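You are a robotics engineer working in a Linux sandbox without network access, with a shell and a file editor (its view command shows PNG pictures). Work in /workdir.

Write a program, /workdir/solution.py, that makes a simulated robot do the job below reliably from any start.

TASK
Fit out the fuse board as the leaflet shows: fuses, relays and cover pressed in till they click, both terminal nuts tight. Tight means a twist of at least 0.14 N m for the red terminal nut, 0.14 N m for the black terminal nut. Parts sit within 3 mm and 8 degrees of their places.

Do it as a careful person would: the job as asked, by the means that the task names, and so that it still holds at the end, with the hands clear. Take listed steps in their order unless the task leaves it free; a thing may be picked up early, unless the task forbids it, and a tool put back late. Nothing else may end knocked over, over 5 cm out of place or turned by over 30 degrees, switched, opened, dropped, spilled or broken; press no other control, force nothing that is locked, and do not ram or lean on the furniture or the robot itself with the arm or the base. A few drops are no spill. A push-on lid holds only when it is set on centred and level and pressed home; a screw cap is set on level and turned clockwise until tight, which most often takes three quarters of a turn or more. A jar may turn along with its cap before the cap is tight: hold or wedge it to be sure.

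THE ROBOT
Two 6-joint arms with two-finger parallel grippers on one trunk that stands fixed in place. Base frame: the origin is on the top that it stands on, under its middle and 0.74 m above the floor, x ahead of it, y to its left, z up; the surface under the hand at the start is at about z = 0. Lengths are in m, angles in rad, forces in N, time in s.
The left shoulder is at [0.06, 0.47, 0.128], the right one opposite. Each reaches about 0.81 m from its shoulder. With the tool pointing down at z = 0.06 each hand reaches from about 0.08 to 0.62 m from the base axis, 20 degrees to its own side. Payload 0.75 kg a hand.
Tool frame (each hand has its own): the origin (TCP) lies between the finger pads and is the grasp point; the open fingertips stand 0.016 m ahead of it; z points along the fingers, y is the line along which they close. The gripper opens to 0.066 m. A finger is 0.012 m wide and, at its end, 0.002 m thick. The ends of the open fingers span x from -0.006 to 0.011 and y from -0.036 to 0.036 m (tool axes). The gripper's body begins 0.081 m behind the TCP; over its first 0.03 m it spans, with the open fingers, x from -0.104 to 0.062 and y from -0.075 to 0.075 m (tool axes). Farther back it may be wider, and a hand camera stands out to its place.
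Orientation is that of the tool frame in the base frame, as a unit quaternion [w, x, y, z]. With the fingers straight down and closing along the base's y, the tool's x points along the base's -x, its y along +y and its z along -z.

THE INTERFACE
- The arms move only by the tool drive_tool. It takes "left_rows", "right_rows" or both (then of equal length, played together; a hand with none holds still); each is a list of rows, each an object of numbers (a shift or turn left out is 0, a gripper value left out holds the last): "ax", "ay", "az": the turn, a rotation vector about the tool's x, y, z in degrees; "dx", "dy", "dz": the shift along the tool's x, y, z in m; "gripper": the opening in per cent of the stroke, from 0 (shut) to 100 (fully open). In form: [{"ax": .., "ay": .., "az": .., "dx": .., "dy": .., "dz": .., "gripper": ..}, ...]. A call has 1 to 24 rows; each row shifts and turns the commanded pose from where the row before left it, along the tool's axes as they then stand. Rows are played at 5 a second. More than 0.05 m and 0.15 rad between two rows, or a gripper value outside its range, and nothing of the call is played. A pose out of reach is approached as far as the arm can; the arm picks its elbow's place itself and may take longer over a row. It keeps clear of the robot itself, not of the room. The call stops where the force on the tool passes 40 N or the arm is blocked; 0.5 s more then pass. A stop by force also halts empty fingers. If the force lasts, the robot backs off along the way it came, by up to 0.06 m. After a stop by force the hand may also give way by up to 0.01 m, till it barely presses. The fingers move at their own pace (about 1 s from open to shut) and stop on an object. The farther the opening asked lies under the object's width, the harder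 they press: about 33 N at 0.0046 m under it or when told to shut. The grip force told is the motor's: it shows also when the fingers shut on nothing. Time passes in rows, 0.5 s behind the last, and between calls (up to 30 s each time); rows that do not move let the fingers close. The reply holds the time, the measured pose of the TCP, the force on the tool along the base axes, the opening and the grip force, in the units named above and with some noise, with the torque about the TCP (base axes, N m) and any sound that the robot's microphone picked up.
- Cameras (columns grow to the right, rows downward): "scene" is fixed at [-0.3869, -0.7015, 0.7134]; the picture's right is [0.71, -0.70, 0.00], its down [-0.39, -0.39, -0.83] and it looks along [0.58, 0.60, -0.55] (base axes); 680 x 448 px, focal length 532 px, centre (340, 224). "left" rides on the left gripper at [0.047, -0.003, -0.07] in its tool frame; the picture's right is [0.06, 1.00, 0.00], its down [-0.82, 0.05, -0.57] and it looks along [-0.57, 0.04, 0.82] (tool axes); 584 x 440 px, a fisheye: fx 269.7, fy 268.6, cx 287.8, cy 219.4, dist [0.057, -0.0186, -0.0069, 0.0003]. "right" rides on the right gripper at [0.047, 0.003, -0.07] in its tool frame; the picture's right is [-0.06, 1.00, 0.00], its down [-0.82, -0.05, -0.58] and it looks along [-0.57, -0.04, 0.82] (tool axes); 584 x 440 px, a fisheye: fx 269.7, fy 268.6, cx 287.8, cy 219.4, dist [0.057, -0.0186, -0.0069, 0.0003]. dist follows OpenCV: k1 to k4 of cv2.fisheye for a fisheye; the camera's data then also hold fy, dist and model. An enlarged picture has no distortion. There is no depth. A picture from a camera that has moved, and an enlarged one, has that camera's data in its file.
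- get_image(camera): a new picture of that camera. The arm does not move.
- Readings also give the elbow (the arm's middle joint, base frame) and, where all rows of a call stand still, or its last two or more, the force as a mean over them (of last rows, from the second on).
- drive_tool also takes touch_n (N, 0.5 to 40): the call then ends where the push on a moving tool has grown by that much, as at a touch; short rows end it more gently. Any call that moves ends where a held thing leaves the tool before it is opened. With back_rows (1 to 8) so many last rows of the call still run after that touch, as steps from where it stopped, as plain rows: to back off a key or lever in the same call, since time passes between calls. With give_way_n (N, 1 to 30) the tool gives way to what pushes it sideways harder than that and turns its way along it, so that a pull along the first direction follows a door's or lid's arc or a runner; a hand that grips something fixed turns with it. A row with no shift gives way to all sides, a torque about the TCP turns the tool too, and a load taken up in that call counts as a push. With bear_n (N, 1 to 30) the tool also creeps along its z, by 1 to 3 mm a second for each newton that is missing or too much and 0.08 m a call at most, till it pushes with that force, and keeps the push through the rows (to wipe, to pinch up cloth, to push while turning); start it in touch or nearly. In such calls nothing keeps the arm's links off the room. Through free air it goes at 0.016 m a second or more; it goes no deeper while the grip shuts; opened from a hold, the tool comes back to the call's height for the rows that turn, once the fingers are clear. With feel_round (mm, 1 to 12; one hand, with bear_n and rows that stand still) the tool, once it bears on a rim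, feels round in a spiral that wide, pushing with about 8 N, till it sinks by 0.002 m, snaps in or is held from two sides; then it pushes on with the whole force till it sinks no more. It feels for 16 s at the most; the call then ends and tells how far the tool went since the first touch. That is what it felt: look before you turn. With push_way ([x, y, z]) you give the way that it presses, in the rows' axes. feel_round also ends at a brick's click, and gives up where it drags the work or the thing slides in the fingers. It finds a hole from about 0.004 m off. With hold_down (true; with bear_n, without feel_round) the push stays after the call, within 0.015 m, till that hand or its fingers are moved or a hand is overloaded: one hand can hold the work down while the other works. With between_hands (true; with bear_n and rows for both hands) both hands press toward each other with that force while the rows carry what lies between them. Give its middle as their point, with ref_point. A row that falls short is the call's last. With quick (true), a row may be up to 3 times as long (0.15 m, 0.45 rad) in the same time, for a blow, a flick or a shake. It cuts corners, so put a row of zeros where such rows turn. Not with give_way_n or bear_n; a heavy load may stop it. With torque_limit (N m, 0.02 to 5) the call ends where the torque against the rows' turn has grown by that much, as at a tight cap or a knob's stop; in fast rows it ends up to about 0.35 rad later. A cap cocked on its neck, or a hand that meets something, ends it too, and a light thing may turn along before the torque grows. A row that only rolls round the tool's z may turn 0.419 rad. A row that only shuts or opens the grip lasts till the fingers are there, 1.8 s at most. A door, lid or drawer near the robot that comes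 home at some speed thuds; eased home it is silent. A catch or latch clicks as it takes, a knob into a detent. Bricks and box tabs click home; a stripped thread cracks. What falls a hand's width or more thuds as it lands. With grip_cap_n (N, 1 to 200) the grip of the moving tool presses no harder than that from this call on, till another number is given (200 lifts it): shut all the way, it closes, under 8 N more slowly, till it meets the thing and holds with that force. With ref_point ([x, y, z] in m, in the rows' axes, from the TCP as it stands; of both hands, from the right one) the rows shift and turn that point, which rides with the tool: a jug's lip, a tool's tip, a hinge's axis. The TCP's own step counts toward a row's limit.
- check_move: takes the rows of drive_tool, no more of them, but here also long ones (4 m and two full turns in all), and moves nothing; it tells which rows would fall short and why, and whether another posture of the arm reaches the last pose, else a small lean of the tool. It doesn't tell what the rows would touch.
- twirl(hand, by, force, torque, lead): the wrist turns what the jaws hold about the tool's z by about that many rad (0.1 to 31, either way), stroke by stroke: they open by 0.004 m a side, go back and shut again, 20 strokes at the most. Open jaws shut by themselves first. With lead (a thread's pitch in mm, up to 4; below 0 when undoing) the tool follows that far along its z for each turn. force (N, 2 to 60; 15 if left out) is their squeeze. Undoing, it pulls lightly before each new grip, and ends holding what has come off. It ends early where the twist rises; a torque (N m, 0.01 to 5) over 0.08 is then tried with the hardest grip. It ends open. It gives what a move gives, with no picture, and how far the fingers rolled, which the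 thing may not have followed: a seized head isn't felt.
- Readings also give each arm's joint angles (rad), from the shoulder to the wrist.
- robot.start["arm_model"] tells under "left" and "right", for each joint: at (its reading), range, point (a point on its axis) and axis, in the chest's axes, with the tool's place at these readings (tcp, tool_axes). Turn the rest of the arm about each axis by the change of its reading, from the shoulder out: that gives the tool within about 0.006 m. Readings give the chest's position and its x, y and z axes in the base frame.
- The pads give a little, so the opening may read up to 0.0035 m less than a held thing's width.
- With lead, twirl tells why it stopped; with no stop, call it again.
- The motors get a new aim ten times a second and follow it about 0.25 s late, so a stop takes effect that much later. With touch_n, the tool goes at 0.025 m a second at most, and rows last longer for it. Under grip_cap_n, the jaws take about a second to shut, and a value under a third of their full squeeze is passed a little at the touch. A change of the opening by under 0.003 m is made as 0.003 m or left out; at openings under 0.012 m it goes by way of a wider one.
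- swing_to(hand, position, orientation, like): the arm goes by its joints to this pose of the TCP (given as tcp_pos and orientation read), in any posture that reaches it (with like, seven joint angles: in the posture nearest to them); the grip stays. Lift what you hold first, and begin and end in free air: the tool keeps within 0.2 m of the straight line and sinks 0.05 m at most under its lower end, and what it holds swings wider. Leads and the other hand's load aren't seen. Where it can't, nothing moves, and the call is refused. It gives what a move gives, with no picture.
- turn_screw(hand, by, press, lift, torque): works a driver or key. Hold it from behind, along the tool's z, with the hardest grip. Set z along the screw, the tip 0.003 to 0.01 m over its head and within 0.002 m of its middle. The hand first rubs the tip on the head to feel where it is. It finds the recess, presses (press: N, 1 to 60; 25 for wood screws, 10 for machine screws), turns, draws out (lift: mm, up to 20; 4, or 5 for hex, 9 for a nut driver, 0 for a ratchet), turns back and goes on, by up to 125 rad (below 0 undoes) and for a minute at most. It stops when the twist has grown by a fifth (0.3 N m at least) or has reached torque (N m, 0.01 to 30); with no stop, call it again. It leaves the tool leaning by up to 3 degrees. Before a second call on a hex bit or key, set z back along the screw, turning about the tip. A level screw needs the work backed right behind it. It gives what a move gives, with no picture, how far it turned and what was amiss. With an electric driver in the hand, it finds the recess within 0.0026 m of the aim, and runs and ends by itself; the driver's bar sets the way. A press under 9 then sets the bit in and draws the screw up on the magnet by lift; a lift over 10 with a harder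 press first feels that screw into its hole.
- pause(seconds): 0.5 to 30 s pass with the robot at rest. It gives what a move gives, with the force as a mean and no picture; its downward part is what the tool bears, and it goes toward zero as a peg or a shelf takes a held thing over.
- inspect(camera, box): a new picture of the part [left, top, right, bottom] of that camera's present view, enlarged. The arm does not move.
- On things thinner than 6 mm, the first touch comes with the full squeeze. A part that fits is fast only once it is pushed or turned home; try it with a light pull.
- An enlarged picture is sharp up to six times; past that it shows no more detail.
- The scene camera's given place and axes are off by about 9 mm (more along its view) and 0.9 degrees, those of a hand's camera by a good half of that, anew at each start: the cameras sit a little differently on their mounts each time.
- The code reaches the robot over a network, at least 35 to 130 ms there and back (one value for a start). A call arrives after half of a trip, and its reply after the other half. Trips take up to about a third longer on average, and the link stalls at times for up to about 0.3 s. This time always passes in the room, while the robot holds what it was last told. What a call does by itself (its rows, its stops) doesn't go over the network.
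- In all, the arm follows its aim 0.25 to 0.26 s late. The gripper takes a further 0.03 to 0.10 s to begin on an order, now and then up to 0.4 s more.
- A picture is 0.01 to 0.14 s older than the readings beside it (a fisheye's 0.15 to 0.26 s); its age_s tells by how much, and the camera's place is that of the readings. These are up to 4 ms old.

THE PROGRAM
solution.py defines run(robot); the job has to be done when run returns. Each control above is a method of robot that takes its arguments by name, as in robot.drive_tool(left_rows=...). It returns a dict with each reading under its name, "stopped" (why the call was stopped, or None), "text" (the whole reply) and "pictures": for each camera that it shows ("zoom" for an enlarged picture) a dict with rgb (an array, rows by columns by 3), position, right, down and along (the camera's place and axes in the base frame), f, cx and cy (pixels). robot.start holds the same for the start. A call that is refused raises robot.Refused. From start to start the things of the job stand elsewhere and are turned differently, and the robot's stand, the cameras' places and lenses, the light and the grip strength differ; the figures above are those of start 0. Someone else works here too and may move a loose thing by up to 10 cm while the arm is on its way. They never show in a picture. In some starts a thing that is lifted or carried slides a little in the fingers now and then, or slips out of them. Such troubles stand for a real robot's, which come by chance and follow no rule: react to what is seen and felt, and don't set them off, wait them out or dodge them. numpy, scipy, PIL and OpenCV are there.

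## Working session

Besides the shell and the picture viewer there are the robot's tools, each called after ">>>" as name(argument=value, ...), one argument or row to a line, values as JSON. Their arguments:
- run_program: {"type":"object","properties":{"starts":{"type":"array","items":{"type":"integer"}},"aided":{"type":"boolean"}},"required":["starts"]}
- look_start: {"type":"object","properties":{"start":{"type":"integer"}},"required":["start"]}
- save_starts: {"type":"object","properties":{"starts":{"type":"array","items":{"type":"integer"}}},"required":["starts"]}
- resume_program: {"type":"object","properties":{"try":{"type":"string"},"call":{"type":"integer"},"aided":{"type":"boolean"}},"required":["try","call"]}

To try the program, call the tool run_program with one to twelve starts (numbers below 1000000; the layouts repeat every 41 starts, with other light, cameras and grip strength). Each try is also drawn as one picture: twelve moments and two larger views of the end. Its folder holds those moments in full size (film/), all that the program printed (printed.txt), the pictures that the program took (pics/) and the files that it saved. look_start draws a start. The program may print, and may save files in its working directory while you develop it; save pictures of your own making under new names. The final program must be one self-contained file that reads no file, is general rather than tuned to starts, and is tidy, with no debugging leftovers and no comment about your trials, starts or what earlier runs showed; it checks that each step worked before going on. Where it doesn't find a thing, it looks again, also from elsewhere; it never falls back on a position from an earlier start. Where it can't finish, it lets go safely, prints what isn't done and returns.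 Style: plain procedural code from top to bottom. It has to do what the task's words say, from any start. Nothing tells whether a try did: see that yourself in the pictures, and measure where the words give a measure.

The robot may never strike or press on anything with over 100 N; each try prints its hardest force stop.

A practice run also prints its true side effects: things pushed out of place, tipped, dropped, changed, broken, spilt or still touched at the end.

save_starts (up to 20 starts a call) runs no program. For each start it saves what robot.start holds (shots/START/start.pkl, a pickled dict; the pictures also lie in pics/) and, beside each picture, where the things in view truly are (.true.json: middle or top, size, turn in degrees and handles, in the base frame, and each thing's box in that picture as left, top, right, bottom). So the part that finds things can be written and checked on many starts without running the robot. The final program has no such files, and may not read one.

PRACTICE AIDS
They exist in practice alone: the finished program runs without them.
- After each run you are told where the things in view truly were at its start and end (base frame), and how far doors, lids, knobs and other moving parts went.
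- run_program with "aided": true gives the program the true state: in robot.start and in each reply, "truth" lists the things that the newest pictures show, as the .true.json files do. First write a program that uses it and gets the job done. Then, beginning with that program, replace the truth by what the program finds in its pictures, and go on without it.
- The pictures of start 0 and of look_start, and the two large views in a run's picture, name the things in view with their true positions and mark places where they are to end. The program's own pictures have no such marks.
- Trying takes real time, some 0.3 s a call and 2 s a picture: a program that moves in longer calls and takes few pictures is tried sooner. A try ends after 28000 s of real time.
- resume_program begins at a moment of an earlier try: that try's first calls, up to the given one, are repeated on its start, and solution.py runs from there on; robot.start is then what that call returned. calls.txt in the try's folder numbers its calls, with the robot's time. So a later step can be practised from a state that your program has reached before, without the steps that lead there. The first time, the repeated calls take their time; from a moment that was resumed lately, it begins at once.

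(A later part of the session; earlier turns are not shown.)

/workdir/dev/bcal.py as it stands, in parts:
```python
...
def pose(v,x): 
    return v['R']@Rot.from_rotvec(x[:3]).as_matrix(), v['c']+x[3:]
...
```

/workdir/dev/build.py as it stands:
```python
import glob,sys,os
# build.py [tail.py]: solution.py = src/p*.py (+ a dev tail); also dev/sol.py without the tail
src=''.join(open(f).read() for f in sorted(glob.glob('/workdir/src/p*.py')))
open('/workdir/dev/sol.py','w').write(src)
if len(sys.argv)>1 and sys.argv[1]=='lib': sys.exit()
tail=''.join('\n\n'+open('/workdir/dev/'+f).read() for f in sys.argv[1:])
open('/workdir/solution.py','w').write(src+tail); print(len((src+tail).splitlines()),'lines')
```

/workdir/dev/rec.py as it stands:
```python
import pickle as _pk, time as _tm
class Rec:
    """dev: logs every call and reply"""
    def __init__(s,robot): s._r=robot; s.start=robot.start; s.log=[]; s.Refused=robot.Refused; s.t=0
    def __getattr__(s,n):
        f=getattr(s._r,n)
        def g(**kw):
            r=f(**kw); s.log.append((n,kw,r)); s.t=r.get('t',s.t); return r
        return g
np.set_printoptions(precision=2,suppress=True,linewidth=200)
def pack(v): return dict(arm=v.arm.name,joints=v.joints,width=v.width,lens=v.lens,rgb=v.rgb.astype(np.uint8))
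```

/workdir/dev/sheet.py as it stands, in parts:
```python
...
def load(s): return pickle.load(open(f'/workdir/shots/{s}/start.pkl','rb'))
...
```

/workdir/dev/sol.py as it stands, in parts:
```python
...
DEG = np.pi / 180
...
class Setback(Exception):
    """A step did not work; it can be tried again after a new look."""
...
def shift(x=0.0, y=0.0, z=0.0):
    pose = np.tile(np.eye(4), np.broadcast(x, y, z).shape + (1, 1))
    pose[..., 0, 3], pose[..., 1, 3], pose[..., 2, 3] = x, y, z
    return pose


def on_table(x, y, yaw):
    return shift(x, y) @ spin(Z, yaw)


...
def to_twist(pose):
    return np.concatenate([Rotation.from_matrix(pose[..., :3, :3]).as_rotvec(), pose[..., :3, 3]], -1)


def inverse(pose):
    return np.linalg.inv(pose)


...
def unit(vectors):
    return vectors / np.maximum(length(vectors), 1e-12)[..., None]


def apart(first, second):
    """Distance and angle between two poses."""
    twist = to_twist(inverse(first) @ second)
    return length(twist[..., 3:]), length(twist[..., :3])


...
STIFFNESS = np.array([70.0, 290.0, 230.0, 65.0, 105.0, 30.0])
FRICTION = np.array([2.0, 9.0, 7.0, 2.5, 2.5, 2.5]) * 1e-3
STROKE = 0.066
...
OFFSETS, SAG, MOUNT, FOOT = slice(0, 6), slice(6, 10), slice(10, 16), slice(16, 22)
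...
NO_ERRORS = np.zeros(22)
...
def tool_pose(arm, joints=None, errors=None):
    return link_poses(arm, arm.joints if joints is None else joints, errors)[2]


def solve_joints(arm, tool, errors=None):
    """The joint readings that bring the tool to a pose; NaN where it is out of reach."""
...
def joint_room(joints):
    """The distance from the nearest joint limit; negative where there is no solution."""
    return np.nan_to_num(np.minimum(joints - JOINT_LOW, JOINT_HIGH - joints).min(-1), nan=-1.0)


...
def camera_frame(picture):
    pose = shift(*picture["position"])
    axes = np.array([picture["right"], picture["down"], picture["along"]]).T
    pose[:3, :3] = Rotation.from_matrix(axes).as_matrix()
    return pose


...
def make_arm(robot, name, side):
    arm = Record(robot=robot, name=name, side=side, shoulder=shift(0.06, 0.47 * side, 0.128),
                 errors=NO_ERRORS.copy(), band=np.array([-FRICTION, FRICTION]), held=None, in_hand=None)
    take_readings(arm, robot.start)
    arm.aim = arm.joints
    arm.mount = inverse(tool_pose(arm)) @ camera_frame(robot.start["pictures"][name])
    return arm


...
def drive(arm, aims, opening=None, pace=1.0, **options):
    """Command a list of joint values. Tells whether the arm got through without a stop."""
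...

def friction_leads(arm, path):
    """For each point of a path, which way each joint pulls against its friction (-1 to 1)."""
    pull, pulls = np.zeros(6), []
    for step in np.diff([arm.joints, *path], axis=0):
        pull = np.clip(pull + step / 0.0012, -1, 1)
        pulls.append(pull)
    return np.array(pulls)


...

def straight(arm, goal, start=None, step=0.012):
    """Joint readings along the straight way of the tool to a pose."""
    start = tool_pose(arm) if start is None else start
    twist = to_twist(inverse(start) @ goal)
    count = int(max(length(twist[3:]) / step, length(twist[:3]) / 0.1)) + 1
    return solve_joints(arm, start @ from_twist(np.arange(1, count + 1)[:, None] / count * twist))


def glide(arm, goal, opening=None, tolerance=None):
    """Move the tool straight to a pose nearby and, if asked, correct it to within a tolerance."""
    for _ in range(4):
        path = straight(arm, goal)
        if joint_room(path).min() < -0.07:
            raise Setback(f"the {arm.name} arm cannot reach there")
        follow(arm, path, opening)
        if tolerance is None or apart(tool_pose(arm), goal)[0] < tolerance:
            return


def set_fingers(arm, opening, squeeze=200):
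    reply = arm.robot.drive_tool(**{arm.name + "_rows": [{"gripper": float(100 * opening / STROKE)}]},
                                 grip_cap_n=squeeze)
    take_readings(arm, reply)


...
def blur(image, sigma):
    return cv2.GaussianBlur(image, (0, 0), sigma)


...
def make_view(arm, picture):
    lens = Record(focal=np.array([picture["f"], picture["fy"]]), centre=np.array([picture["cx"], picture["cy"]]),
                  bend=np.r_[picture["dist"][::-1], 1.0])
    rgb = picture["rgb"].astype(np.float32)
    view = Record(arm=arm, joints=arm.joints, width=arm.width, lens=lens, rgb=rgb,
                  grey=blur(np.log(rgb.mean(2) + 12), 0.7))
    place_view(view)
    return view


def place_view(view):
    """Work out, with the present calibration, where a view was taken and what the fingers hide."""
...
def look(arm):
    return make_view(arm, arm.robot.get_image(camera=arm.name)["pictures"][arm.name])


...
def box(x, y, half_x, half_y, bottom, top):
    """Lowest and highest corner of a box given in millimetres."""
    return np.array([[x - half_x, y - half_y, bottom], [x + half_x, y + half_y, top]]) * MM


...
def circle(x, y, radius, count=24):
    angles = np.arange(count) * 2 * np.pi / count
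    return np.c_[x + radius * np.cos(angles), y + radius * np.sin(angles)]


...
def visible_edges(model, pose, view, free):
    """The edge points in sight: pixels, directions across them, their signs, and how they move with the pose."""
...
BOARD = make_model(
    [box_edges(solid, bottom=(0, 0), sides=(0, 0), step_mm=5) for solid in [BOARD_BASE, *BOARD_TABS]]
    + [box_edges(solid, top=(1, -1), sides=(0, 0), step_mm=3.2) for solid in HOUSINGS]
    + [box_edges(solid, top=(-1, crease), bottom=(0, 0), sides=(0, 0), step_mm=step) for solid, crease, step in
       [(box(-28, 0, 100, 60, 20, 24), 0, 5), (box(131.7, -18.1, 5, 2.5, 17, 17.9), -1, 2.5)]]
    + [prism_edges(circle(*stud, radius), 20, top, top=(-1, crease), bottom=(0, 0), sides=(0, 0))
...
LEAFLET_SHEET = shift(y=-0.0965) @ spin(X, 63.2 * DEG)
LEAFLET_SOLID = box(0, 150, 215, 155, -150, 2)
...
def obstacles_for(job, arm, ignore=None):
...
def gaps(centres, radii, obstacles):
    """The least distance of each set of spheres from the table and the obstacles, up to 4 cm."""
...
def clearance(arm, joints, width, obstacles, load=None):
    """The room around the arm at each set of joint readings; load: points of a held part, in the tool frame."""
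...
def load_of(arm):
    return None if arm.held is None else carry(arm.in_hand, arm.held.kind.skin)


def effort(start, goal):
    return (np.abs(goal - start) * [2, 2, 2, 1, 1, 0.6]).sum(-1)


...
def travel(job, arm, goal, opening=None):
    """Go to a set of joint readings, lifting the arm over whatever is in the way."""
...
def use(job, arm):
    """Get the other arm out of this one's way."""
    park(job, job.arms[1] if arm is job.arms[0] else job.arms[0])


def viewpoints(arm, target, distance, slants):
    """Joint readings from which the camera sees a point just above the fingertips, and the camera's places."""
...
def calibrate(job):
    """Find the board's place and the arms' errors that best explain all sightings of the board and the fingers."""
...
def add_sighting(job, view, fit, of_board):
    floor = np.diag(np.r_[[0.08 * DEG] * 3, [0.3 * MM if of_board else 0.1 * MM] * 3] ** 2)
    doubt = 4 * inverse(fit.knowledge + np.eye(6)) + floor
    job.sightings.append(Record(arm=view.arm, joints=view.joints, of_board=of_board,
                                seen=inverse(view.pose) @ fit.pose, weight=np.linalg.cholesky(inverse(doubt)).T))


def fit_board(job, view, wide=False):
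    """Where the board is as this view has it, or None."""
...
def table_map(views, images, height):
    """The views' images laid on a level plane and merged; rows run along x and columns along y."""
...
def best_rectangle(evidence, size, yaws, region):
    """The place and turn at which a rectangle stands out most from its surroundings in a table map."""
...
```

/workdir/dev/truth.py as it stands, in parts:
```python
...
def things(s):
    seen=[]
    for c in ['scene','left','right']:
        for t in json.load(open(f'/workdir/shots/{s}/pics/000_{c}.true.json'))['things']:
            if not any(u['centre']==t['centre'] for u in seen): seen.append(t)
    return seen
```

```bash
cd /workdir/dev && python3 - <<'E'
from sol import *
import pickle
np.set_printoptions(precision=0,suppress=True,linewidth=200,formatter={'float':lambda x:'%3.0f'%x})
O=pickle.load(open('/workdir/runs/013_start0/steps.pkl','rb'))
arm=Record(shoulder=shift(0.06,-0.47,0.128),errors=NO_ERRORS); g=O[0][1]
for k,(t,a,q,W,j) in enumerate(O):
    T=tool_pose(arm,q); Ts=tool_pose(arm,q+1e-6*np.eye(6))
    J=np.c_[Ts[:,:3,3]-T[:3,3],Rotation.from_matrix(Ts[:,:3,:3]@T[:3,:3].T).as_rotvec()]/1e-6
    tau=-J@W; jj=np.array(j)[[0,1,3,4,5,6]]
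    print('%3d %3.0f'%(k,(a-g)[0]*1000),(q-a)*1000,'tau/K',tau/STIFFNESS*1000,'jq',(jj-q)*1000)
E
```

```text
  0   0 [  2   0   0 -16   1  10] tau/K [ -4  -2  -0   0  -0   1] jq [ -1   3  -2   1  -1  -3]
  1   0 [  1   0   1 -13   1   7] tau/K [  5  -0   2   1   2   2] jq [  0   3  -1  -2  -1   0]
  2   0 [  1   0   1 -13   1   7] tau/K [  5   0   3  -0   2   1] jq [  0   3  -1  -2  -1   0]
  3   0 [  1   0   1 -13   2   7] tau/K [ -1   1   3  -1   2   2] jq [  0   3  -1  -2  -2   0]
  4   0 [  1   0   1 -13   2   7] tau/K [  5   1   3   0   3   2] jq [  0   3  -1  -2  -2   0]
  5   0 [  1   0   1 -13   2   7] tau/K [ -1   1   2  -0   0   2] jq [  0   3  -1  -0  -2   0]
  6   2 [ -1  -2  -0 -15  -1   5] tau/K [  5   2   4   1   4   3] jq [ -0   3  -2  -0  -1   0]
  7   4 [ -2  -4  -4 -21   3  12] tau/K [  1   3   2  -1   1   1] jq [ -1   3  -0   4  -2  -4]
  8   6 [ -4  -6  -4 -19  -0   5] tau/K [  4   3   3   1   2   3] jq [  1   3  -2  -0  -1   1]
  9   8 [ -4  -4  -7 -21   3  11] tau/K [  2   1  -4   3  -4  -0] jq [  1   2  -1  -0  -2   0]
 10  10 [ -1  -6  -7 -22  -2  15] tau/K [ -9   3   1  -1  -2   2] jq [ -1   2  -1   3  -1  -6]
 11  12 [ -3  -4  -8 -16  -2   6] tau/K [  4   5   6  -2   4   2] jq [  1   2  -1  -2  -1   3]
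 12  14 [ -3  -2 -11 -18   3   5] tau/K [ -0   3  -0   1  -2   2] jq [ -1   1  -0   3  -3  -4]
 13  16 [ -3  -1 -11 -16   3   2] tau/K [  3   5   5  -2   2   2] jq [  0   2  -2   1  -2  -1]
 14  18 [ -3  -2 -12 -17   1   4] tau/K [  1   3   4  -1   3   2] jq [  0   2  -3   2   0  -3]
 15  20 [ -2  -3  -7 -14  -0  -0] tau/K [  1   5   7  -4   4   1] jq [ -0   1  -3   0  -1  -1]
 16  22 [ -4  -3  -6 -13  -2  -1] tau/K [  2   3   3  -0   2   1] jq [ -0   1  -2   1   1  -2]
 17  24 [ -3  -6  -6 -16  -4  -0] tau/K [ 11   4   5   1   5   3] jq [ -1   4  -4   3   1  -3]
 18  26 [ -5  -2  -9 -15   6   4] tau/K [  1   3  -1   0  -2  -0] jq [  1   3  -1  -0  -2  -2]
 19  28 [ -1  -3 -10 -21   2   6] tau/K [  2   4   6  -3   3   2] jq [  0   2  -1   4  -2  -5]
 20  30 [ -4  -0 -11 -17  -1   6] tau/K [  1   5   4  -1   1   3] jq [  1   2  -2  -0  -1  -0]
 21  32 [ -4  -1 -11 -16  -2   5] tau/K [  1   4   3  -0   2   3] jq [  1   1  -2  -1  -2  -1]
 22  30 [ -2   2  -9 -14   2  10] tau/K [  2   3   3  -1   2   1] jq [  1   0   0   2  -4  -4]
 23  28 [  0   3  -5 -19   0  13] tau/K [  4  -0  -2   1  -1  -1] jq [  1   1  -2   1  -0  -1]
 24  26 [  1   6  -5 -14   6   7] tau/K [ -4   0  -2   2  -4   2] jq [  2   2  -0   1  -4  -2]
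 25  24 [  0   7  -4 -11   2  -0] tau/K [  5  -0   1   1  -0   0] jq [ -0   3   1   5  -2  -7]
 26  22 [  1   9  -2  -9   6   4] tau/K [ -9  -2  -4  -0  -4  -2] jq [ -1   1  -1   2  -2  -4]
 27  20 [  3  11   2  -5   1   4] tau/K [ -6  -0   3  -3   1   1] jq [ -1   1  -3  -0  -0  -2]
 28  18 [  3  13   1 -14   5   7] tau/K [  0  -3  -2   1  -1  -0] jq [  1   1  -0   2  -2  -3]
 29  16 [  5  14   4 -15   0  12] tau/K [ -3  -5  -6   2  -5  -3] jq [ -1   2  -1   3   1  -4]
 30  14 [  4  16  -0 -13   5  10] tau/K [  3  -5  -6   4  -1  -2] jq [ -0   2   0  -0  -2   0]
 31  12 [  4  17   2 -14   2   7] tau/K [  4  -3   1  -1   3  -2] jq [  1   2  -2   1  -0  -2]
 32  10 [  3  18   3 -15   6   8] tau/K [  6  -6  -4   3  -0  -2] jq [ -0   3  -3   3  -2  -1]
 33   8 [  5  17   4 -15  -2  12] tau/K [ 10  -6   2   1   6  -2] jq [ -0   2  -3   3   1  -3]
 34   6 [  1  17   5 -13   1  10] tau/K [  0  -8  -7   4  -0  -1] jq [ -1   2  -2   1   2  -2]
 35   4 [  1  18   2 -11   8   4] tau/K [ -6  -7  -3   1   0   1] jq [  1   2   1   1  -3  -1]
 36   2 [  3  16   5 -11  -1   9] tau/K [  2  -7  -1   1   3  -1] jq [  0   2  -2   3   1  -4]
 37   0 [  1  17   7  -7   1   7] tau/K [ -2  -8  -7   3  -2  -2] jq [  0   3  -4  -1   1   0]
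 38  -2 [  3  17   8  -5  -2   2] tau/K [  4  -6  -1   2   3  -1] jq [  0   3  -3   1  -0  -2]
 39  -4 [  1  18   9  -5  -3  -2] tau/K [ 10  -7  -2   3   3  -1] jq [  1   3  -3   1   0  -1]
 40  -6 [  1  18   7  -7   0   1] tau/K [  7  -8  -6   5  -0  -1] jq [  1   3  -3   4   1  -2]
 41  -8 [  3  18   7  -4  -6   2] tau/K [ 10  -6   0   2   5  -1] jq [  1   3  -3   1  -0  -3]
 42 -10 [  3  19   3 -17  -1   5] tau/K [ -1  -7  -5   3   0  -1] jq [  1   2  -2   2  -0  -2]
 43 -12 [  3  21   1 -15   3  13] tau/K [ -7  -8  -6   2  -1  -1] jq [ -0   2  -1   4   0  -6]
 44 -14 [  1  21   2 -11   6  -0] tau/K [  0  -6  -2   2   2   1] jq [ -0   3  -0   3  -1  -2]
 45 -16 [  3  19   6 -10  -0   2] tau/K [  5  -7  -1   1   3  -2] jq [ -0   3  -4   1   2  -2]
 46 -16 [  3  18   4 -12   2   4] tau/K [ -0  -8  -4   2  -0  -1] jq [ -0   2  -2   3  -0  -4]
 47 -16 [  3  19   2 -12   4   3] tau/K [  6  -6  -0   1   4  -1] jq [  0   1   0   3  -2  -3]
 48 -16 [  3  18   2 -13   2   6] tau/K [  6  -6  -2   3   2   0] jq [ -0   2  -2   4  -0  -6]
 49 -16 [  2  16   4 -11   1   1] tau/K [ -3  -6  -2  -0   2  -1] jq [  1   3  -4   2  -1  -1]
 50 -16 [  2  16   3 -12   2   3] tau/K [  2  -6  -0   0   3  -1] jq [  1   3  -3   3  -2  -3]
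 51 -16 [  3  15   3 -12  -1   5] tau/K [ -2  -6  -3   1  -0  -1] jq [ -0   4  -3   3   1  -5]
 52 -16 [  3  15   1 -12   2   2] tau/K [  6  -5  -1   2   3  -0] jq [  0   2  -1   3  -2  -2]
 53 -16 [  2  14   2  -8   1  -2] tau/K [ 11  -5  -1   2   3   0] jq [  1   3  -2  -3  -1   2]
 54  30 [ -3  -0 -11 -16   1   1] tau/K [ -5   3   1  -1  -0   2] jq [  0   2  -2  -1  -3  -0]
 55  30 [ -3  -1 -10 -15  -0   1] tau/K [ -1   2   0   0  -0   0] jq [ -0   3  -3  -2  -2   0]
 56 -30 [ -1  17  11  -6   1   4] tau/K [  7  -7  -4   3  -0  -2] jq [  1   2  -0   2  -1  -2]
 57 -30 [ -1  15  13  -2   0  -0] tau/K [  6  -5  -2   1   1  -2] jq [  1   2  -2  -2  -0   2]
 58  30 [  7 -10  -1 -16 -10  12] tau/K [  1   4   5  -2   4   1] jq [  1   4  -3  -3  -1   3]
 59  30 [  8  -9  -2 -21  -9  18] tau/K [  2   4   3  -2   2  -0] jq [  0   3  -2   2   0  -3]
 60 -30 [  2  23  11  -2  -4  -2] tau/K [  8  -7  -5   4  -1  -1] jq [ -1   3  -2   2  -1  -3]
 61 -30 [  2  22  10  -3  -5  -2] tau/K [  1  -8  -5   2  -1  -2] jq [ -1   4  -3   3  -0  -3]
 62  30 [  4   5 -12 -16  -9   7] tau/K [ -4   4   5  -3   4   2] jq [ -0   3  -2   3  -0  -4]
 63  30 [  4   6 -12 -16  -7   7] tau/K [  3   4   5  -2   4   1] jq [ -0   3  -1   3  -2  -4]
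 64 -30 [  1  25  -5 -19   9  15] tau/K [  1  -7  -4   1  -1  -2] jq [ -0   2  -2   1  -2  -3]
 65 -30 [  1  24  -5 -19   8  16] tau/K [ -1  -7  -6   2  -3  -3] jq [  0   3  -2   1  -3  -4]
 66  30 [ -3  -6  -9 -17   3   0] tau/K [  3   3   3  -0   3   3] jq [  0   3  -4   0   0  -1]
 67  30 [ -3  -5  -9 -17   4   1] tau/K [  4   4   4  -1   3   2] jq [  0   2  -4   0  -1  -2]
 68 -30 [  5  19   2 -17   8  13] tau/K [  5  -7  -3   4   1   1] jq [  0   1   0   4  -1  -6]
 69 -30 [  4  18   2 -12   8   7] tau/K [ -0  -7  -4   3  -1   1] jq [  1   1  -0  -1  -3   0]
 70  30 [  7 -14  -1 -23  -8  12] tau/K [ -3   5   5  -3   3   2] jq [  1   2  -1   1  -1  -2]
 71  30 [  7 -14   1 -22  -9  10] tau/K [ -2   4   5  -2   5   2] jq [  1   2  -3  -0   0  -0]
 72 -30 [  3  12  11  -9   8   8] tau/K [ -3  -7  -6   2  -3  -1] jq [  0   1  -2  -0  -1  -1]
 73 -30 [  5  11  11 -13   5  12] tau/K [ -2  -7  -6   2  -2  -2] jq [ -2   2  -4   4   2  -5]
```

```bash
cd /workdir/dev && python3 - <<'E'
from sol import *
import pickle
np.set_printoptions(linewidth=200,formatter={'float':lambda x:'%5.1f'%x})
O=pickle.load(open('/workdir/runs/013_start0/steps.pkl','rb'))
arm=Record(shoulder=shift(0.06,-0.47,0.128),errors=NO_ERRORS); g=O[0][1]
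L=[]
for k,(t,a,q,W,j) in enumerate(O):
    T=tool_pose(arm,q); A=tool_pose(arm,a)
    L.append('%2d %3.0f %s %s'%(k,(a-g)[0]*1000,(T-A)[:3,3]*1000,Rotation.from_matrix(T[:3,:3]@A[:3,:3].T).as_rotvec()*1000))
for a,b in zip(L[:37],L[37:]): print(a,' | ',b)
E
head -12 /workdir/runs/013_start0/calls.txt | cut -c1-300; ls /workdir/runs/013_start0
```

```text
 0   0 [  0.2  -1.2  -1.6] [ -9.8  -5.4   0.6]  |  37   0 [ -0.7  -1.9 -11.8] [-24.3  11.7  -1.7]
 1   0 [  0.2  -1.2  -1.6] [ -8.5  -4.0   1.1]  |  38  -2 [ -1.7  -1.2 -12.0] [-22.7   9.5   1.9]
 2   0 [  0.2  -1.2  -1.6] [ -8.5  -4.0   1.1]  |  39  -4 [ -0.7  -1.7 -12.8] [-23.4   6.9   2.4]
 3   0 [  0.2  -1.2  -1.5] [ -8.5  -4.0   1.1]  |  40  -6 [ -0.9  -1.5 -12.7] [-25.1   8.7   3.1]
 4   0 [  0.2  -1.2  -1.5] [ -8.5  -4.0   1.1]  |  41  -8 [ -0.8  -0.5 -11.9] [-20.1   7.7  -0.4]
 5   0 [  0.2  -1.2  -1.5] [ -8.5  -4.0   1.1]  |  42 -10 [ -0.4  -0.9 -12.4] [-27.3   1.6   4.9]
 6   2 [  1.7  -1.2   0.3] [ -4.9 -10.2   0.2]  |  43 -12 [ -0.8  -0.7 -12.6] [-28.3  10.0   0.5]
 7   4 [  2.7  -1.6   1.7] [ -6.3 -11.6  -1.7]  |  44 -14 [ -0.9  -1.1 -13.0] [-28.5   7.5   8.6]
 8   6 [  3.7  -1.4   3.2] [ -0.7 -16.9  -0.8]  |  45 -16 [ -1.3  -1.0 -12.9] [-26.1   6.5   5.2]
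 9   8 [  3.9  -1.2   3.0] [ -3.1 -13.8  -2.5]  |  46 -16 [ -1.2  -0.8 -12.1] [-26.1   6.5   5.2]
10  10 [  3.5  -0.3   4.2] [  0.5 -16.3  -5.0]  |  47 -16 [ -1.0  -0.6 -11.6] [-25.6   6.0   6.5]
11  12 [  4.2   0.0   3.7] [  2.7 -15.8  -3.4]  |  48 -16 [ -0.9  -0.6 -11.1] [-24.7   5.3   4.6]
12  14 [  3.8   0.1   3.5] [  0.2 -15.2   1.5]  |  49 -16 [ -0.8  -0.9 -10.8] [-22.8   3.5   5.5]
13  16 [  3.9   0.4   3.5] [  1.2 -16.0   2.8]  |  50 -16 [ -0.7  -0.8 -10.3] [-22.8   3.5   5.5]
14  18 [  4.2   0.8   4.3] [  3.5 -17.2   0.8]  |  51 -16 [ -0.9  -0.5  -9.7] [-21.0   2.7   3.7]
15  20 [  3.0   0.3   3.4] [  2.9 -17.2   3.9]  |  52 -16 [ -0.8  -0.4  -9.3] [-21.0   1.7   6.4]
16  22 [  3.8  -0.1   3.0] [  3.3 -16.7   1.1]  |  53 -16 [ -0.5  -0.4  -9.0] [-18.3   1.8   6.4]
17  24 [  4.3   0.1   4.5] [  5.8 -21.4   0.9]  |  54  30 [  4.2   0.8   3.1] [  2.2 -17.2   2.9]
18  26 [  4.0  -0.6   2.8] [ -1.2 -11.2   0.5]  |  55  30 [  4.0   0.7   2.8] [  2.2 -17.2   2.9]
19  28 [  3.4   0.4   3.5] [ -0.1 -18.8   3.9]  |  56 -30 [ -0.6  -2.4 -13.9] [-27.1  14.1  -0.8]
20  30 [  4.7   0.8   2.8] [  1.8 -15.4  -2.4]  |  57 -30 [ -0.6  -2.6 -13.3] [-24.5  14.1  -0.7]
21  32 [  5.1   0.9   3.5] [  3.8 -17.1  -3.0]  |  58  30 [ -0.1   1.3   4.6] [  6.4 -17.0  -1.8]
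22  30 [  2.9   0.5   1.3] [ -2.5  -7.9  -2.5]  |  59  30 [ -0.3   1.1   4.2] [  3.2 -16.7  -3.0]
23  28 [  2.0  -0.4  -1.3] [ -9.3  -7.8  -2.1]  |  60 -30 [ -1.1  -0.8 -16.3] [-27.2  13.0   1.8]
24  26 [  0.1  -0.3  -2.7] [-11.6  -2.2   4.3]  |  61 -30 [ -1.1  -0.7 -15.7] [-26.4  11.2   2.6]
25  24 [  0.8  -0.2  -3.2] [ -9.3  -5.4   5.9]  |  62  30 [  2.1   3.2   0.7] [  2.0 -16.3   0.2]
26  22 [ -0.4  -0.8  -5.1] [-14.7   2.9   4.5]  |  63  30 [  2.0   3.0   0.3] [  0.7 -15.0   0.8]
27  20 [ -1.4  -0.4  -6.5] [-14.1   5.6   2.4]  |  64 -30 [  0.6  -0.2 -13.3] [-32.1  11.6   1.1]
28  18 [ -1.3  -1.4  -8.5] [-22.4   2.9   6.2]  |  65 -30 [  1.0  -0.1 -12.6] [-30.2  10.8  -0.7]
29  16 [ -2.1  -1.2  -9.6] [-23.6   4.7   2.3]  |  66  30 [  3.7  -0.0   4.9] [  3.7 -19.5   5.0]
30  14 [ -1.9  -0.7  -9.5] [-23.7   7.3   4.7]  |  67  30 [  3.5  -0.1   4.5] [  2.4 -18.1   5.6]
31  12 [ -1.5  -0.9 -10.4] [-24.5   4.6   5.1]  |  68 -30 [ -2.3  -0.6 -12.3] [-30.5  11.4   5.6]
32  10 [ -1.8  -1.6 -11.8] [-28.6   7.5   6.2]  |  69 -30 [ -2.1  -0.6 -11.6] [-27.4  10.9   7.1]
33   8 [ -1.7  -0.8 -11.0] [-24.7   5.6   0.8]  |  70  30 [ -0.1   0.4   6.1] [  5.5 -22.9   2.2]
34   6 [ -0.4  -1.9 -11.8] [-26.6   8.3  -1.2]  |  71  30 [ -0.2   0.2   5.6] [  5.5 -22.9   2.2]
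35   4 [ -1.2  -1.8 -11.3] [-27.3   9.0   6.5]  |  72 -30 [ -3.0  -2.5 -11.7] [-27.9  15.1   4.1]
36   2 [ -1.0  -1.2 -11.1] [-23.8   7.6  -0.2]  |  73 -30 [ -3.4  -2.2 -11.3] [-27.8  12.5   3.1]
1 3.6 s drive_tool
2 8.0 s drive_tool
3 9.3 s drive_tool
4 10.7 s drive_tool
5 12.1 s drive_tool
6 13.4 s drive_tool
7 14.8 s drive_tool
8 16.1 s drive_tool
9 17.5 s drive_tool
10 18.9 s drive_tool
11 20.2 s drive_tool
12 21.6 s drive_tool
calls.txt
film
film.png
pics
printed.txt
solution.py
steps.pkl
```

```bash
cd /workdir/src && python3 - <<'E'
import re
def sub(f,a,b):
    s=open(f).read(); assert s.count(a)==1,(f,a,s.count(a)); open(f,'w').write(s.replace(a,b))
sub('p1_arms.py',"FRICTION = np.array([2.0, 9.0, 7.0, 2.5, 2.5, 2.5]) * 1e-3","FRICTION = np.array([2.2, 8.5, 6.3, 2.0, 1.8, 1.0]) * 1e-3")
sub('p1_arms.py',"band=np.array([-FRICTION, FRICTION])","trail=np.zeros(6)")
s=open('p1_arms.py').read()
a=s.index('def friction_leads'); b=s.index('def straight')
s=s[:a]+'''def led_aims(arm, path):
    """The commands that take the joints along a path against their friction."""
    pull, aims = np.zeros(6), []
    for joints, step in zip(path, np.diff([arm.joints, *path], axis=0)):
        pull = np.clip(pull + step / 0.0015, -1, 1)
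        aims.append(joints + arm.trail + pull * FRICTION)
    return aims


def follow(arm, path, opening=None, pace=1.0):
    """Run along joint readings and come to rest at the last, with the friction's lead taken off."""
    aims = led_aims(arm, path)
    last_step = aims[-1] - (aims[-2] if len(aims) > 1 else arm.aim)
    if np.abs(last_step).max() > 0.06:
        aims.insert(-1, aims[-1] - last_step * 0.03 / np.abs(last_step).max())
    if not drive(arm, aims + [aims[-1], path[-1] + arm.trail], opening, pace):
        raise Setback(f"the {arm.name} arm was stopped: {arm.stopped}")
    arm.trail = np.clip(arm.trail + 0.7 * (path[-1] - arm.joints), -0.025, 0.025)


'''+s[b:]
a=s.index('def glide'); b=s.index('def set_fingers')
s=s[:a]+'''def glide(arm, goal, opening=None, tolerance=None):
    """Move the tool straight to a pose nearby and, if asked, correct its place to within a tolerance."""
    for _ in range(4):
        path = straight(arm, goal)
        if joint_room(path).min() < -0.07:
            raise Setback(f"the {arm.name} arm cannot reach there")
        follow(arm, path, opening)
        tool = tool_pose(arm)
        distance, angle = apart(tool, goal)
        if tolerance is None or distance < tolerance:
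            return
        if angle < 0.6 * DEG:
            goal = shift(*(goal - tool)[:3, 3]) @ tool


'''+s[b:]
open('p1_arms.py','w').write(s)
sub('p2_edges.py',"    view = Record(arm=arm, joints=arm.joints, width","    joints = solve_joints(arm, camera_frame(picture) @ inverse(arm.mount), NO_ERRORS)\n    view = Record(arm=arm, joints=joints, width")
E
cat > /workdir/dev/off.py <<'E'
import os; os.environ['OMP_NUM_THREADS']='1'; os.environ['OPENBLAS_NUM_THREADS']='1'
import sys; sys.path.insert(0,'/workdir/dev')
import pickle,time,glob
import sol
from sol import *
np.set_printoptions(precision=2,suppress=True,linewidth=200)
def unpack(job,d):
    arm=job.arms[d['arm']=='right']; rgb=d['rgb'].astype(np.float32)
    v=Record(arm=arm,joints=d['joints'],width=d['width'],lens=d['lens'],rgb=rgb,grey=blur(np.log(rgb.mean(2)+12),0.7)); place_view(v); return v
def bgr(v,g=0.7): return np.ascontiguousarray((255*(v.rgb[:,:,::-1]/255)**g).astype(np.uint8))
def dots(im,px,col=(0,255,0),r=0.7,sc=1,o=(0,0)):
    for u in px:
        if np.isfinite(u).all() and abs(u).max()<3000: cv2.circle(im,tuple(int(c) for c in ((u-o+.5)*sc-.5)*16),int(r*16),col,-1,16,4)
    return im
def sheet(ims,cols,name='a',sc=1):
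    ims=[cv2.resize(i,None,fx=sc,fy=sc,interpolation=cv2.INTER_AREA if sc<1 else cv2.INTER_CUBIC) for i in ims]
    ims=[cv2.cvtColor(i,cv2.COLOR_GRAY2BGR) if i.ndim==2 else i for i in ims]
    H=max(i.shape[0] for i in ims);W=max(i.shape[1] for i in ims)
    ims=[cv2.copyMakeBorder(i,0,H-i.shape[0],0,W-i.shape[1],0) for i in ims]
    while len(ims)%cols: ims.append(ims[0]*0)
    cv2.imwrite(f'/workdir/view/{name}.png',np.vstack([np.hstack(ims[i:i+cols]) for i in range(0,len(ims),cols)]))
E
cd /workdir && python3 dev/build.py lib && cd dev && cat > t1.py <<'E'
from off import *
st,V=pickle.load(open('/workdir/runs/012_start0/views.pkl','rb')); robot=Record(start=st)
job=Record(arms=[make_arm(robot,'left',1),make_arm(robot,'right',-1)],parts=[],sightings=[],fixtures={})
V=[unpack(job,d) for d in V]; t=time.time()
v=V[0]; dark=np.clip((np.percentile(v.grey,80)-v.grey)/0.8,0,1)
sc,job.board_place=best_rectangle(table_map([v],[dark],0.02),(0.28,0.144),np.arange(-125,-54,3)*DEG,(0.15,0.5,-0.3,0.3)); job.board=on_table(*job.board_place)
print(sc,job.board_place*[1000,1000,57.3],time.time()-t); ims=[]
for k,v in enumerate(V):
    place_view(v); t=time.time(); n=sum(s.arm is v.arm for s in job.sightings); f=fit_board(job,v,n<3); t1=time.time()
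    if f is None: print(k,'none'); continue
    d=to_twist(inverse(job.board)@f.pose)
    ims.append(dots(bgr(v),visible_edges(BOARD,f.pose,v,v.free).pixels))
    add_sighting(job,v,f,True); calibrate(job); t2=time.time(); place_view(v); d2=to_twist(inverse(job.board)@v.pose@job.sightings[-1].seen)
    print(k,f.matched,round(f.share,2),d[:3]/DEG,d[3:]*1000,'after',d2[:3]/DEG,d2[3:]*1000,job.board_place*[1000,1000,57.3],'%.2f %.2f'%(t1-t,t2-t1))
for a in job.arms: print(a.errors[OFFSETS]/DEG,a.errors[SAG]*1000,a.errors[MOUNT]*np.repeat([57.3,1000],3),a.errors[FOOT]*np.repeat([57.3,1000],3))
sheet([ims[i] for i in (0,2,4,5,6,-1)],3)
E
python3 t1.py
```

```text
0.5581749 [296.   -83.   -95.01] 0.2546391487121582
0 449 0.8 [-2.02 -2.59  6.67] [22.08  8.52 12.75] after [-2.4  -0.14 -0.08] [ 0.21 -0.24 -0.41] [297.22 -90.81 -88.71] 0.65 0.19
1 299 0.89 [-2.65  0.26 -0.16] [-3.66  5.94 -2.75] after [-1.11 -0.46 -0.32] [ 0.41 -0.3   0.69] [299.89 -91.95 -90.49] 0.67 0.17
2 532 0.81 [-0.88  0.26  0.13] [-1.73  0.59 -2.61] after [-0.07  0.01 -0.01] [ 0.04  0.01 -0.14] [311.08 -95.57 -89.91] 0.49 0.12
3 none
4 none
5 464 0.87 [-0.29 -0.06  0.89] [-1.7   1.84  0.21] after [-0.08  0.01 -0.01] [-0.1  -0.04  0.14] [323.18 -89.69 -88.96] 0.03 0.12
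6 458 0.79 [-0.3   0.52  0.11] [-2.17 -3.29 -1.49] after [-0.11  0.05  0.05] [-0.06 -0.05  0.14] [322.48 -91.65 -89.  ] 0.03 0.11
7 461 0.68 [-3.55  1.5  -6.28] [ -0.97 -31.51  -0.87] after [0.69 1.1  0.12] [ 0.01 -0.89 -0.22] [322.48 -91.66 -89.  ] 0.50 0.16
8 284 0.75 [-0.15  1.94  0.14] [-3.26 -5.56 -3.39] after [0.16 0.51 0.06] [-0.72  0.6  -2.76] [321.45 -92.13 -89.2 ] 0.42 0.18
9 378 0.65 [-0.03 -0.39 -0.17] [ 5.17 -0.02  1.51] after [-0.17 -0.04 -0.05] [-0.04 -0.06  0.1 ] [309.43 -97.91 -90.29] 0.49 0.21
10 181 0.69 [-1.85  1.77 -0.4 ] [0.12 1.9  1.82] after [-1.88  1.69 -0.29] [-0.21  0.29  1.58] [309.56 -99.94 -90.3 ] 0.02 0.20
11 154 0.93 [-0.63  0.84  0.17] [-0.57 -1.23  1.34] after [-0.55  0.82  0.13] [-0.33 -0.56  1.86] [ 309.64 -100.3   -90.3 ] 0.01 0.12
12 540 0.77 [-0.23  0.1   0.03] [ 0.48 -0.12  0.22] after [-0.15  0.06  0.03] [ 0.14 -0.11  0.1 ] [ 310.3  -100.25  -90.23] 0.03 0.13
13 418 0.73 [-0.17  0.06  0.04] [ 0.02 -0.31  0.17] after [-0.15  0.04  0.04] [ 0.01 -0.22  0.13] [ 310.31 -100.39  -90.23] 0.03 0.10
14 243 0.75 [ 0.07 -0.08  0.18] [0.46 0.21 0.37] after [ 0.06 -0.07  0.16] [0.35 0.15 0.28] [ 310.6  -100.07  -90.2 ] 0.02 0.10
15 none
16 532 0.76 [-0.1  -0.07  0.05] [ 0.37 -0.15  0.02] after [-0.07 -0.06  0.04] [ 0.29 -0.12  0.03] [ 310.77 -100.03  -90.19] 0.03 0.11
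17 313 0.84 [ 0.35 -0.2  -0.02] [0.99 0.91 0.11] after [ 0.26 -0.15  0.05] [0.21 0.45 0.14] [ 310.35 -100.83  -90.23] 0.02 0.16
[-1.25  0.79 -0.7   3.56  0.07  0.69] [-1.74  0.23  5.13  0.03] [ 0.43  0.04  0.77 -2.33  0.11  0.74] [ 0.02 -0.03 -0.02 -0.12 -2.61 -0.19]
[ 0.29 -0.01  0.12 -1.67  0.67 -3.99] [0.3  0.14 5.13 1.87] [-0.1   1.08 -1.06 -0.46  2.86 -2.81] [ 0.01 -0.02  0.    0.12  2.61 -0.04]
```

```bash
cd /workdir/src && cat >> p5_survey.py <<'E'


# ---------------------------------------------------------------- looking around

def darkness(view):
    return np.clip((np.percentile(view.grey, 80) - view.grey) / 0.8, 0, 1)


def sight_board(job, view):
    """Let a view improve the calibration, if the board shows in it."""
    if "board" not in job.fixtures:
        evidence = table_map([view], [darkness(view)], 0.02)
        _, job.board_place = best_rectangle(evidence, (0.28, 0.144), np.arange(-135, -44, 3) * DEG, (0.15, 0.5, -0.3, 0.3))
        job.board = on_table(*job.board_place)
    fit = fit_board(job, view, wide=sum(s.arm is view.arm and s.of_board for s in job.sightings) < 3)
    if fit is not None:
        add_sighting(job, view, fit, True)
        calibrate(job)
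        place_view(view)
    return fit


def glance(job, arm, target, distance, slants, unlike=(), room=0.02):
    """Look at a point from the handiest free place, and from another side than the given views."""
    joints, eyes = viewpoints(arm, target, distance, slants)
    costs = effort(arm.joints, joints) + 0.3 / (joint_room(joints) + 0.2)
    for view in unlike:
        costs += 60 * np.maximum(unit(eyes - target) @ unit(view.pose[:3, 3] - target) - 0.8, 0)
    obstacles = obstacles_for(job, arm)
    order = np.argsort(costs)
    for first in range(0, len(order), 40):
        some = order[first:first + 40]
        sight_lines = target + np.linspace(0.25, 1, 12)[:, None] * (eyes[some] - target)[:, None]
        free = (clearance(arm, joints[some], STROKE, obstacles, load_of(arm)) > room) & (gaps(sight_lines, 0, obstacles[:-1]) > -0.1)
        if free.any():
            use(job, arm)
            travel(job, arm, joints[some[free.argmax()]])
            view = look(arm)
            sight_board(job, view)
            job.views.append(view)
            return view
    return None
E
cat > /workdir/dev/x3.py <<'E'
import os,sys; sys.path.insert(0,'/workdir/dev')
def run(robot):
    from truth import things
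    robot=Rec(robot); S=int(os.getcwd().split('start')[-1]); TH=things(S)
    job=Record(arms=[make_arm(robot,'left',1),make_arm(robot,'right',-1)],parts=[],sightings=[],views=[],random=np.random.default_rng(0),
        fixtures={'leaflet':(on_table(0.47,0,-90*DEG)@LEAFLET_SHEET,[LEAFLET_SOLID*[2.5,1,1]]),'low':(np.eye(4),[box(300,0,400,700,0,55)])})
    out=[]
    def keep(v,tag):
        if v is None: print('none',tag)
        else: out.append(dict(pack(v),tag=tag))
        return v
    try:
      for arm in job.arms:
        s=arm.side
        for x,y,d,sl in ((0.3,-0.02,0.36,[5,15]),(0.12,0.1,0.33,[10,20]),(0.44,0.1,0.34,[10,20,30]),(0.45,0.38,0.36,[10,20,30]),(0.22,0.33,0.34,[10,20])):
            keep(glance(job,arm,np.array([x,y*s,0]),d,sl,room=0.035),'survey')
        vs=[]
        for k in range(3): vs.append(keep(glance(job,arm,job.board[:3,3]+[0,0,0.03],0.21,[10,25,40],[v for v in vs if v]),'board'))
        L=[t for t in TH if t['name']=='leaflet']
        if L: job.fixtures['leaflet']=(on_table(*L[0]['centre'][:2],L[0]['yaw']*DEG)@LEAFLET_SHEET,[LEAFLET_SOLID])
        for t in sorted(TH,key=lambda t:t['centre'][1]*s):
            c=np.array(t['centre'])
            if t['name']=='leaflet' or (c[1]>-0.03)!=(s>0): continue
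            odd='fuse' in t['name'] and (t['tilt']!=90 or c[2]>0.006); vs=[]
            for k in range(2 if odd else 1):
                vs.append(keep(glance(job,arm,c,0.24 if 'cover' in t['name'] else 0.165,[10,25,40],[v for v in vs if v],0.008),t))
        if S in (0,2) :
            glance(job,arm,np.array([0.4,0.4*s,0]),0.17,[0,10],room=0.008)
            for w in (0.044,0.022,0,0.066):
                set_fingers(arm,w); drive(arm,[arm.aim]); keep(look(arm),'fingers')
    finally:
      _pk.dump((dict(robot.start),out),open('views.pkl','wb'))
    print(job.board_place*[1000,1000,57.3],len(job.sightings))
E
cd /workdir && python3 dev/build.py rec.py x3.py
```

```text
792 lines
```

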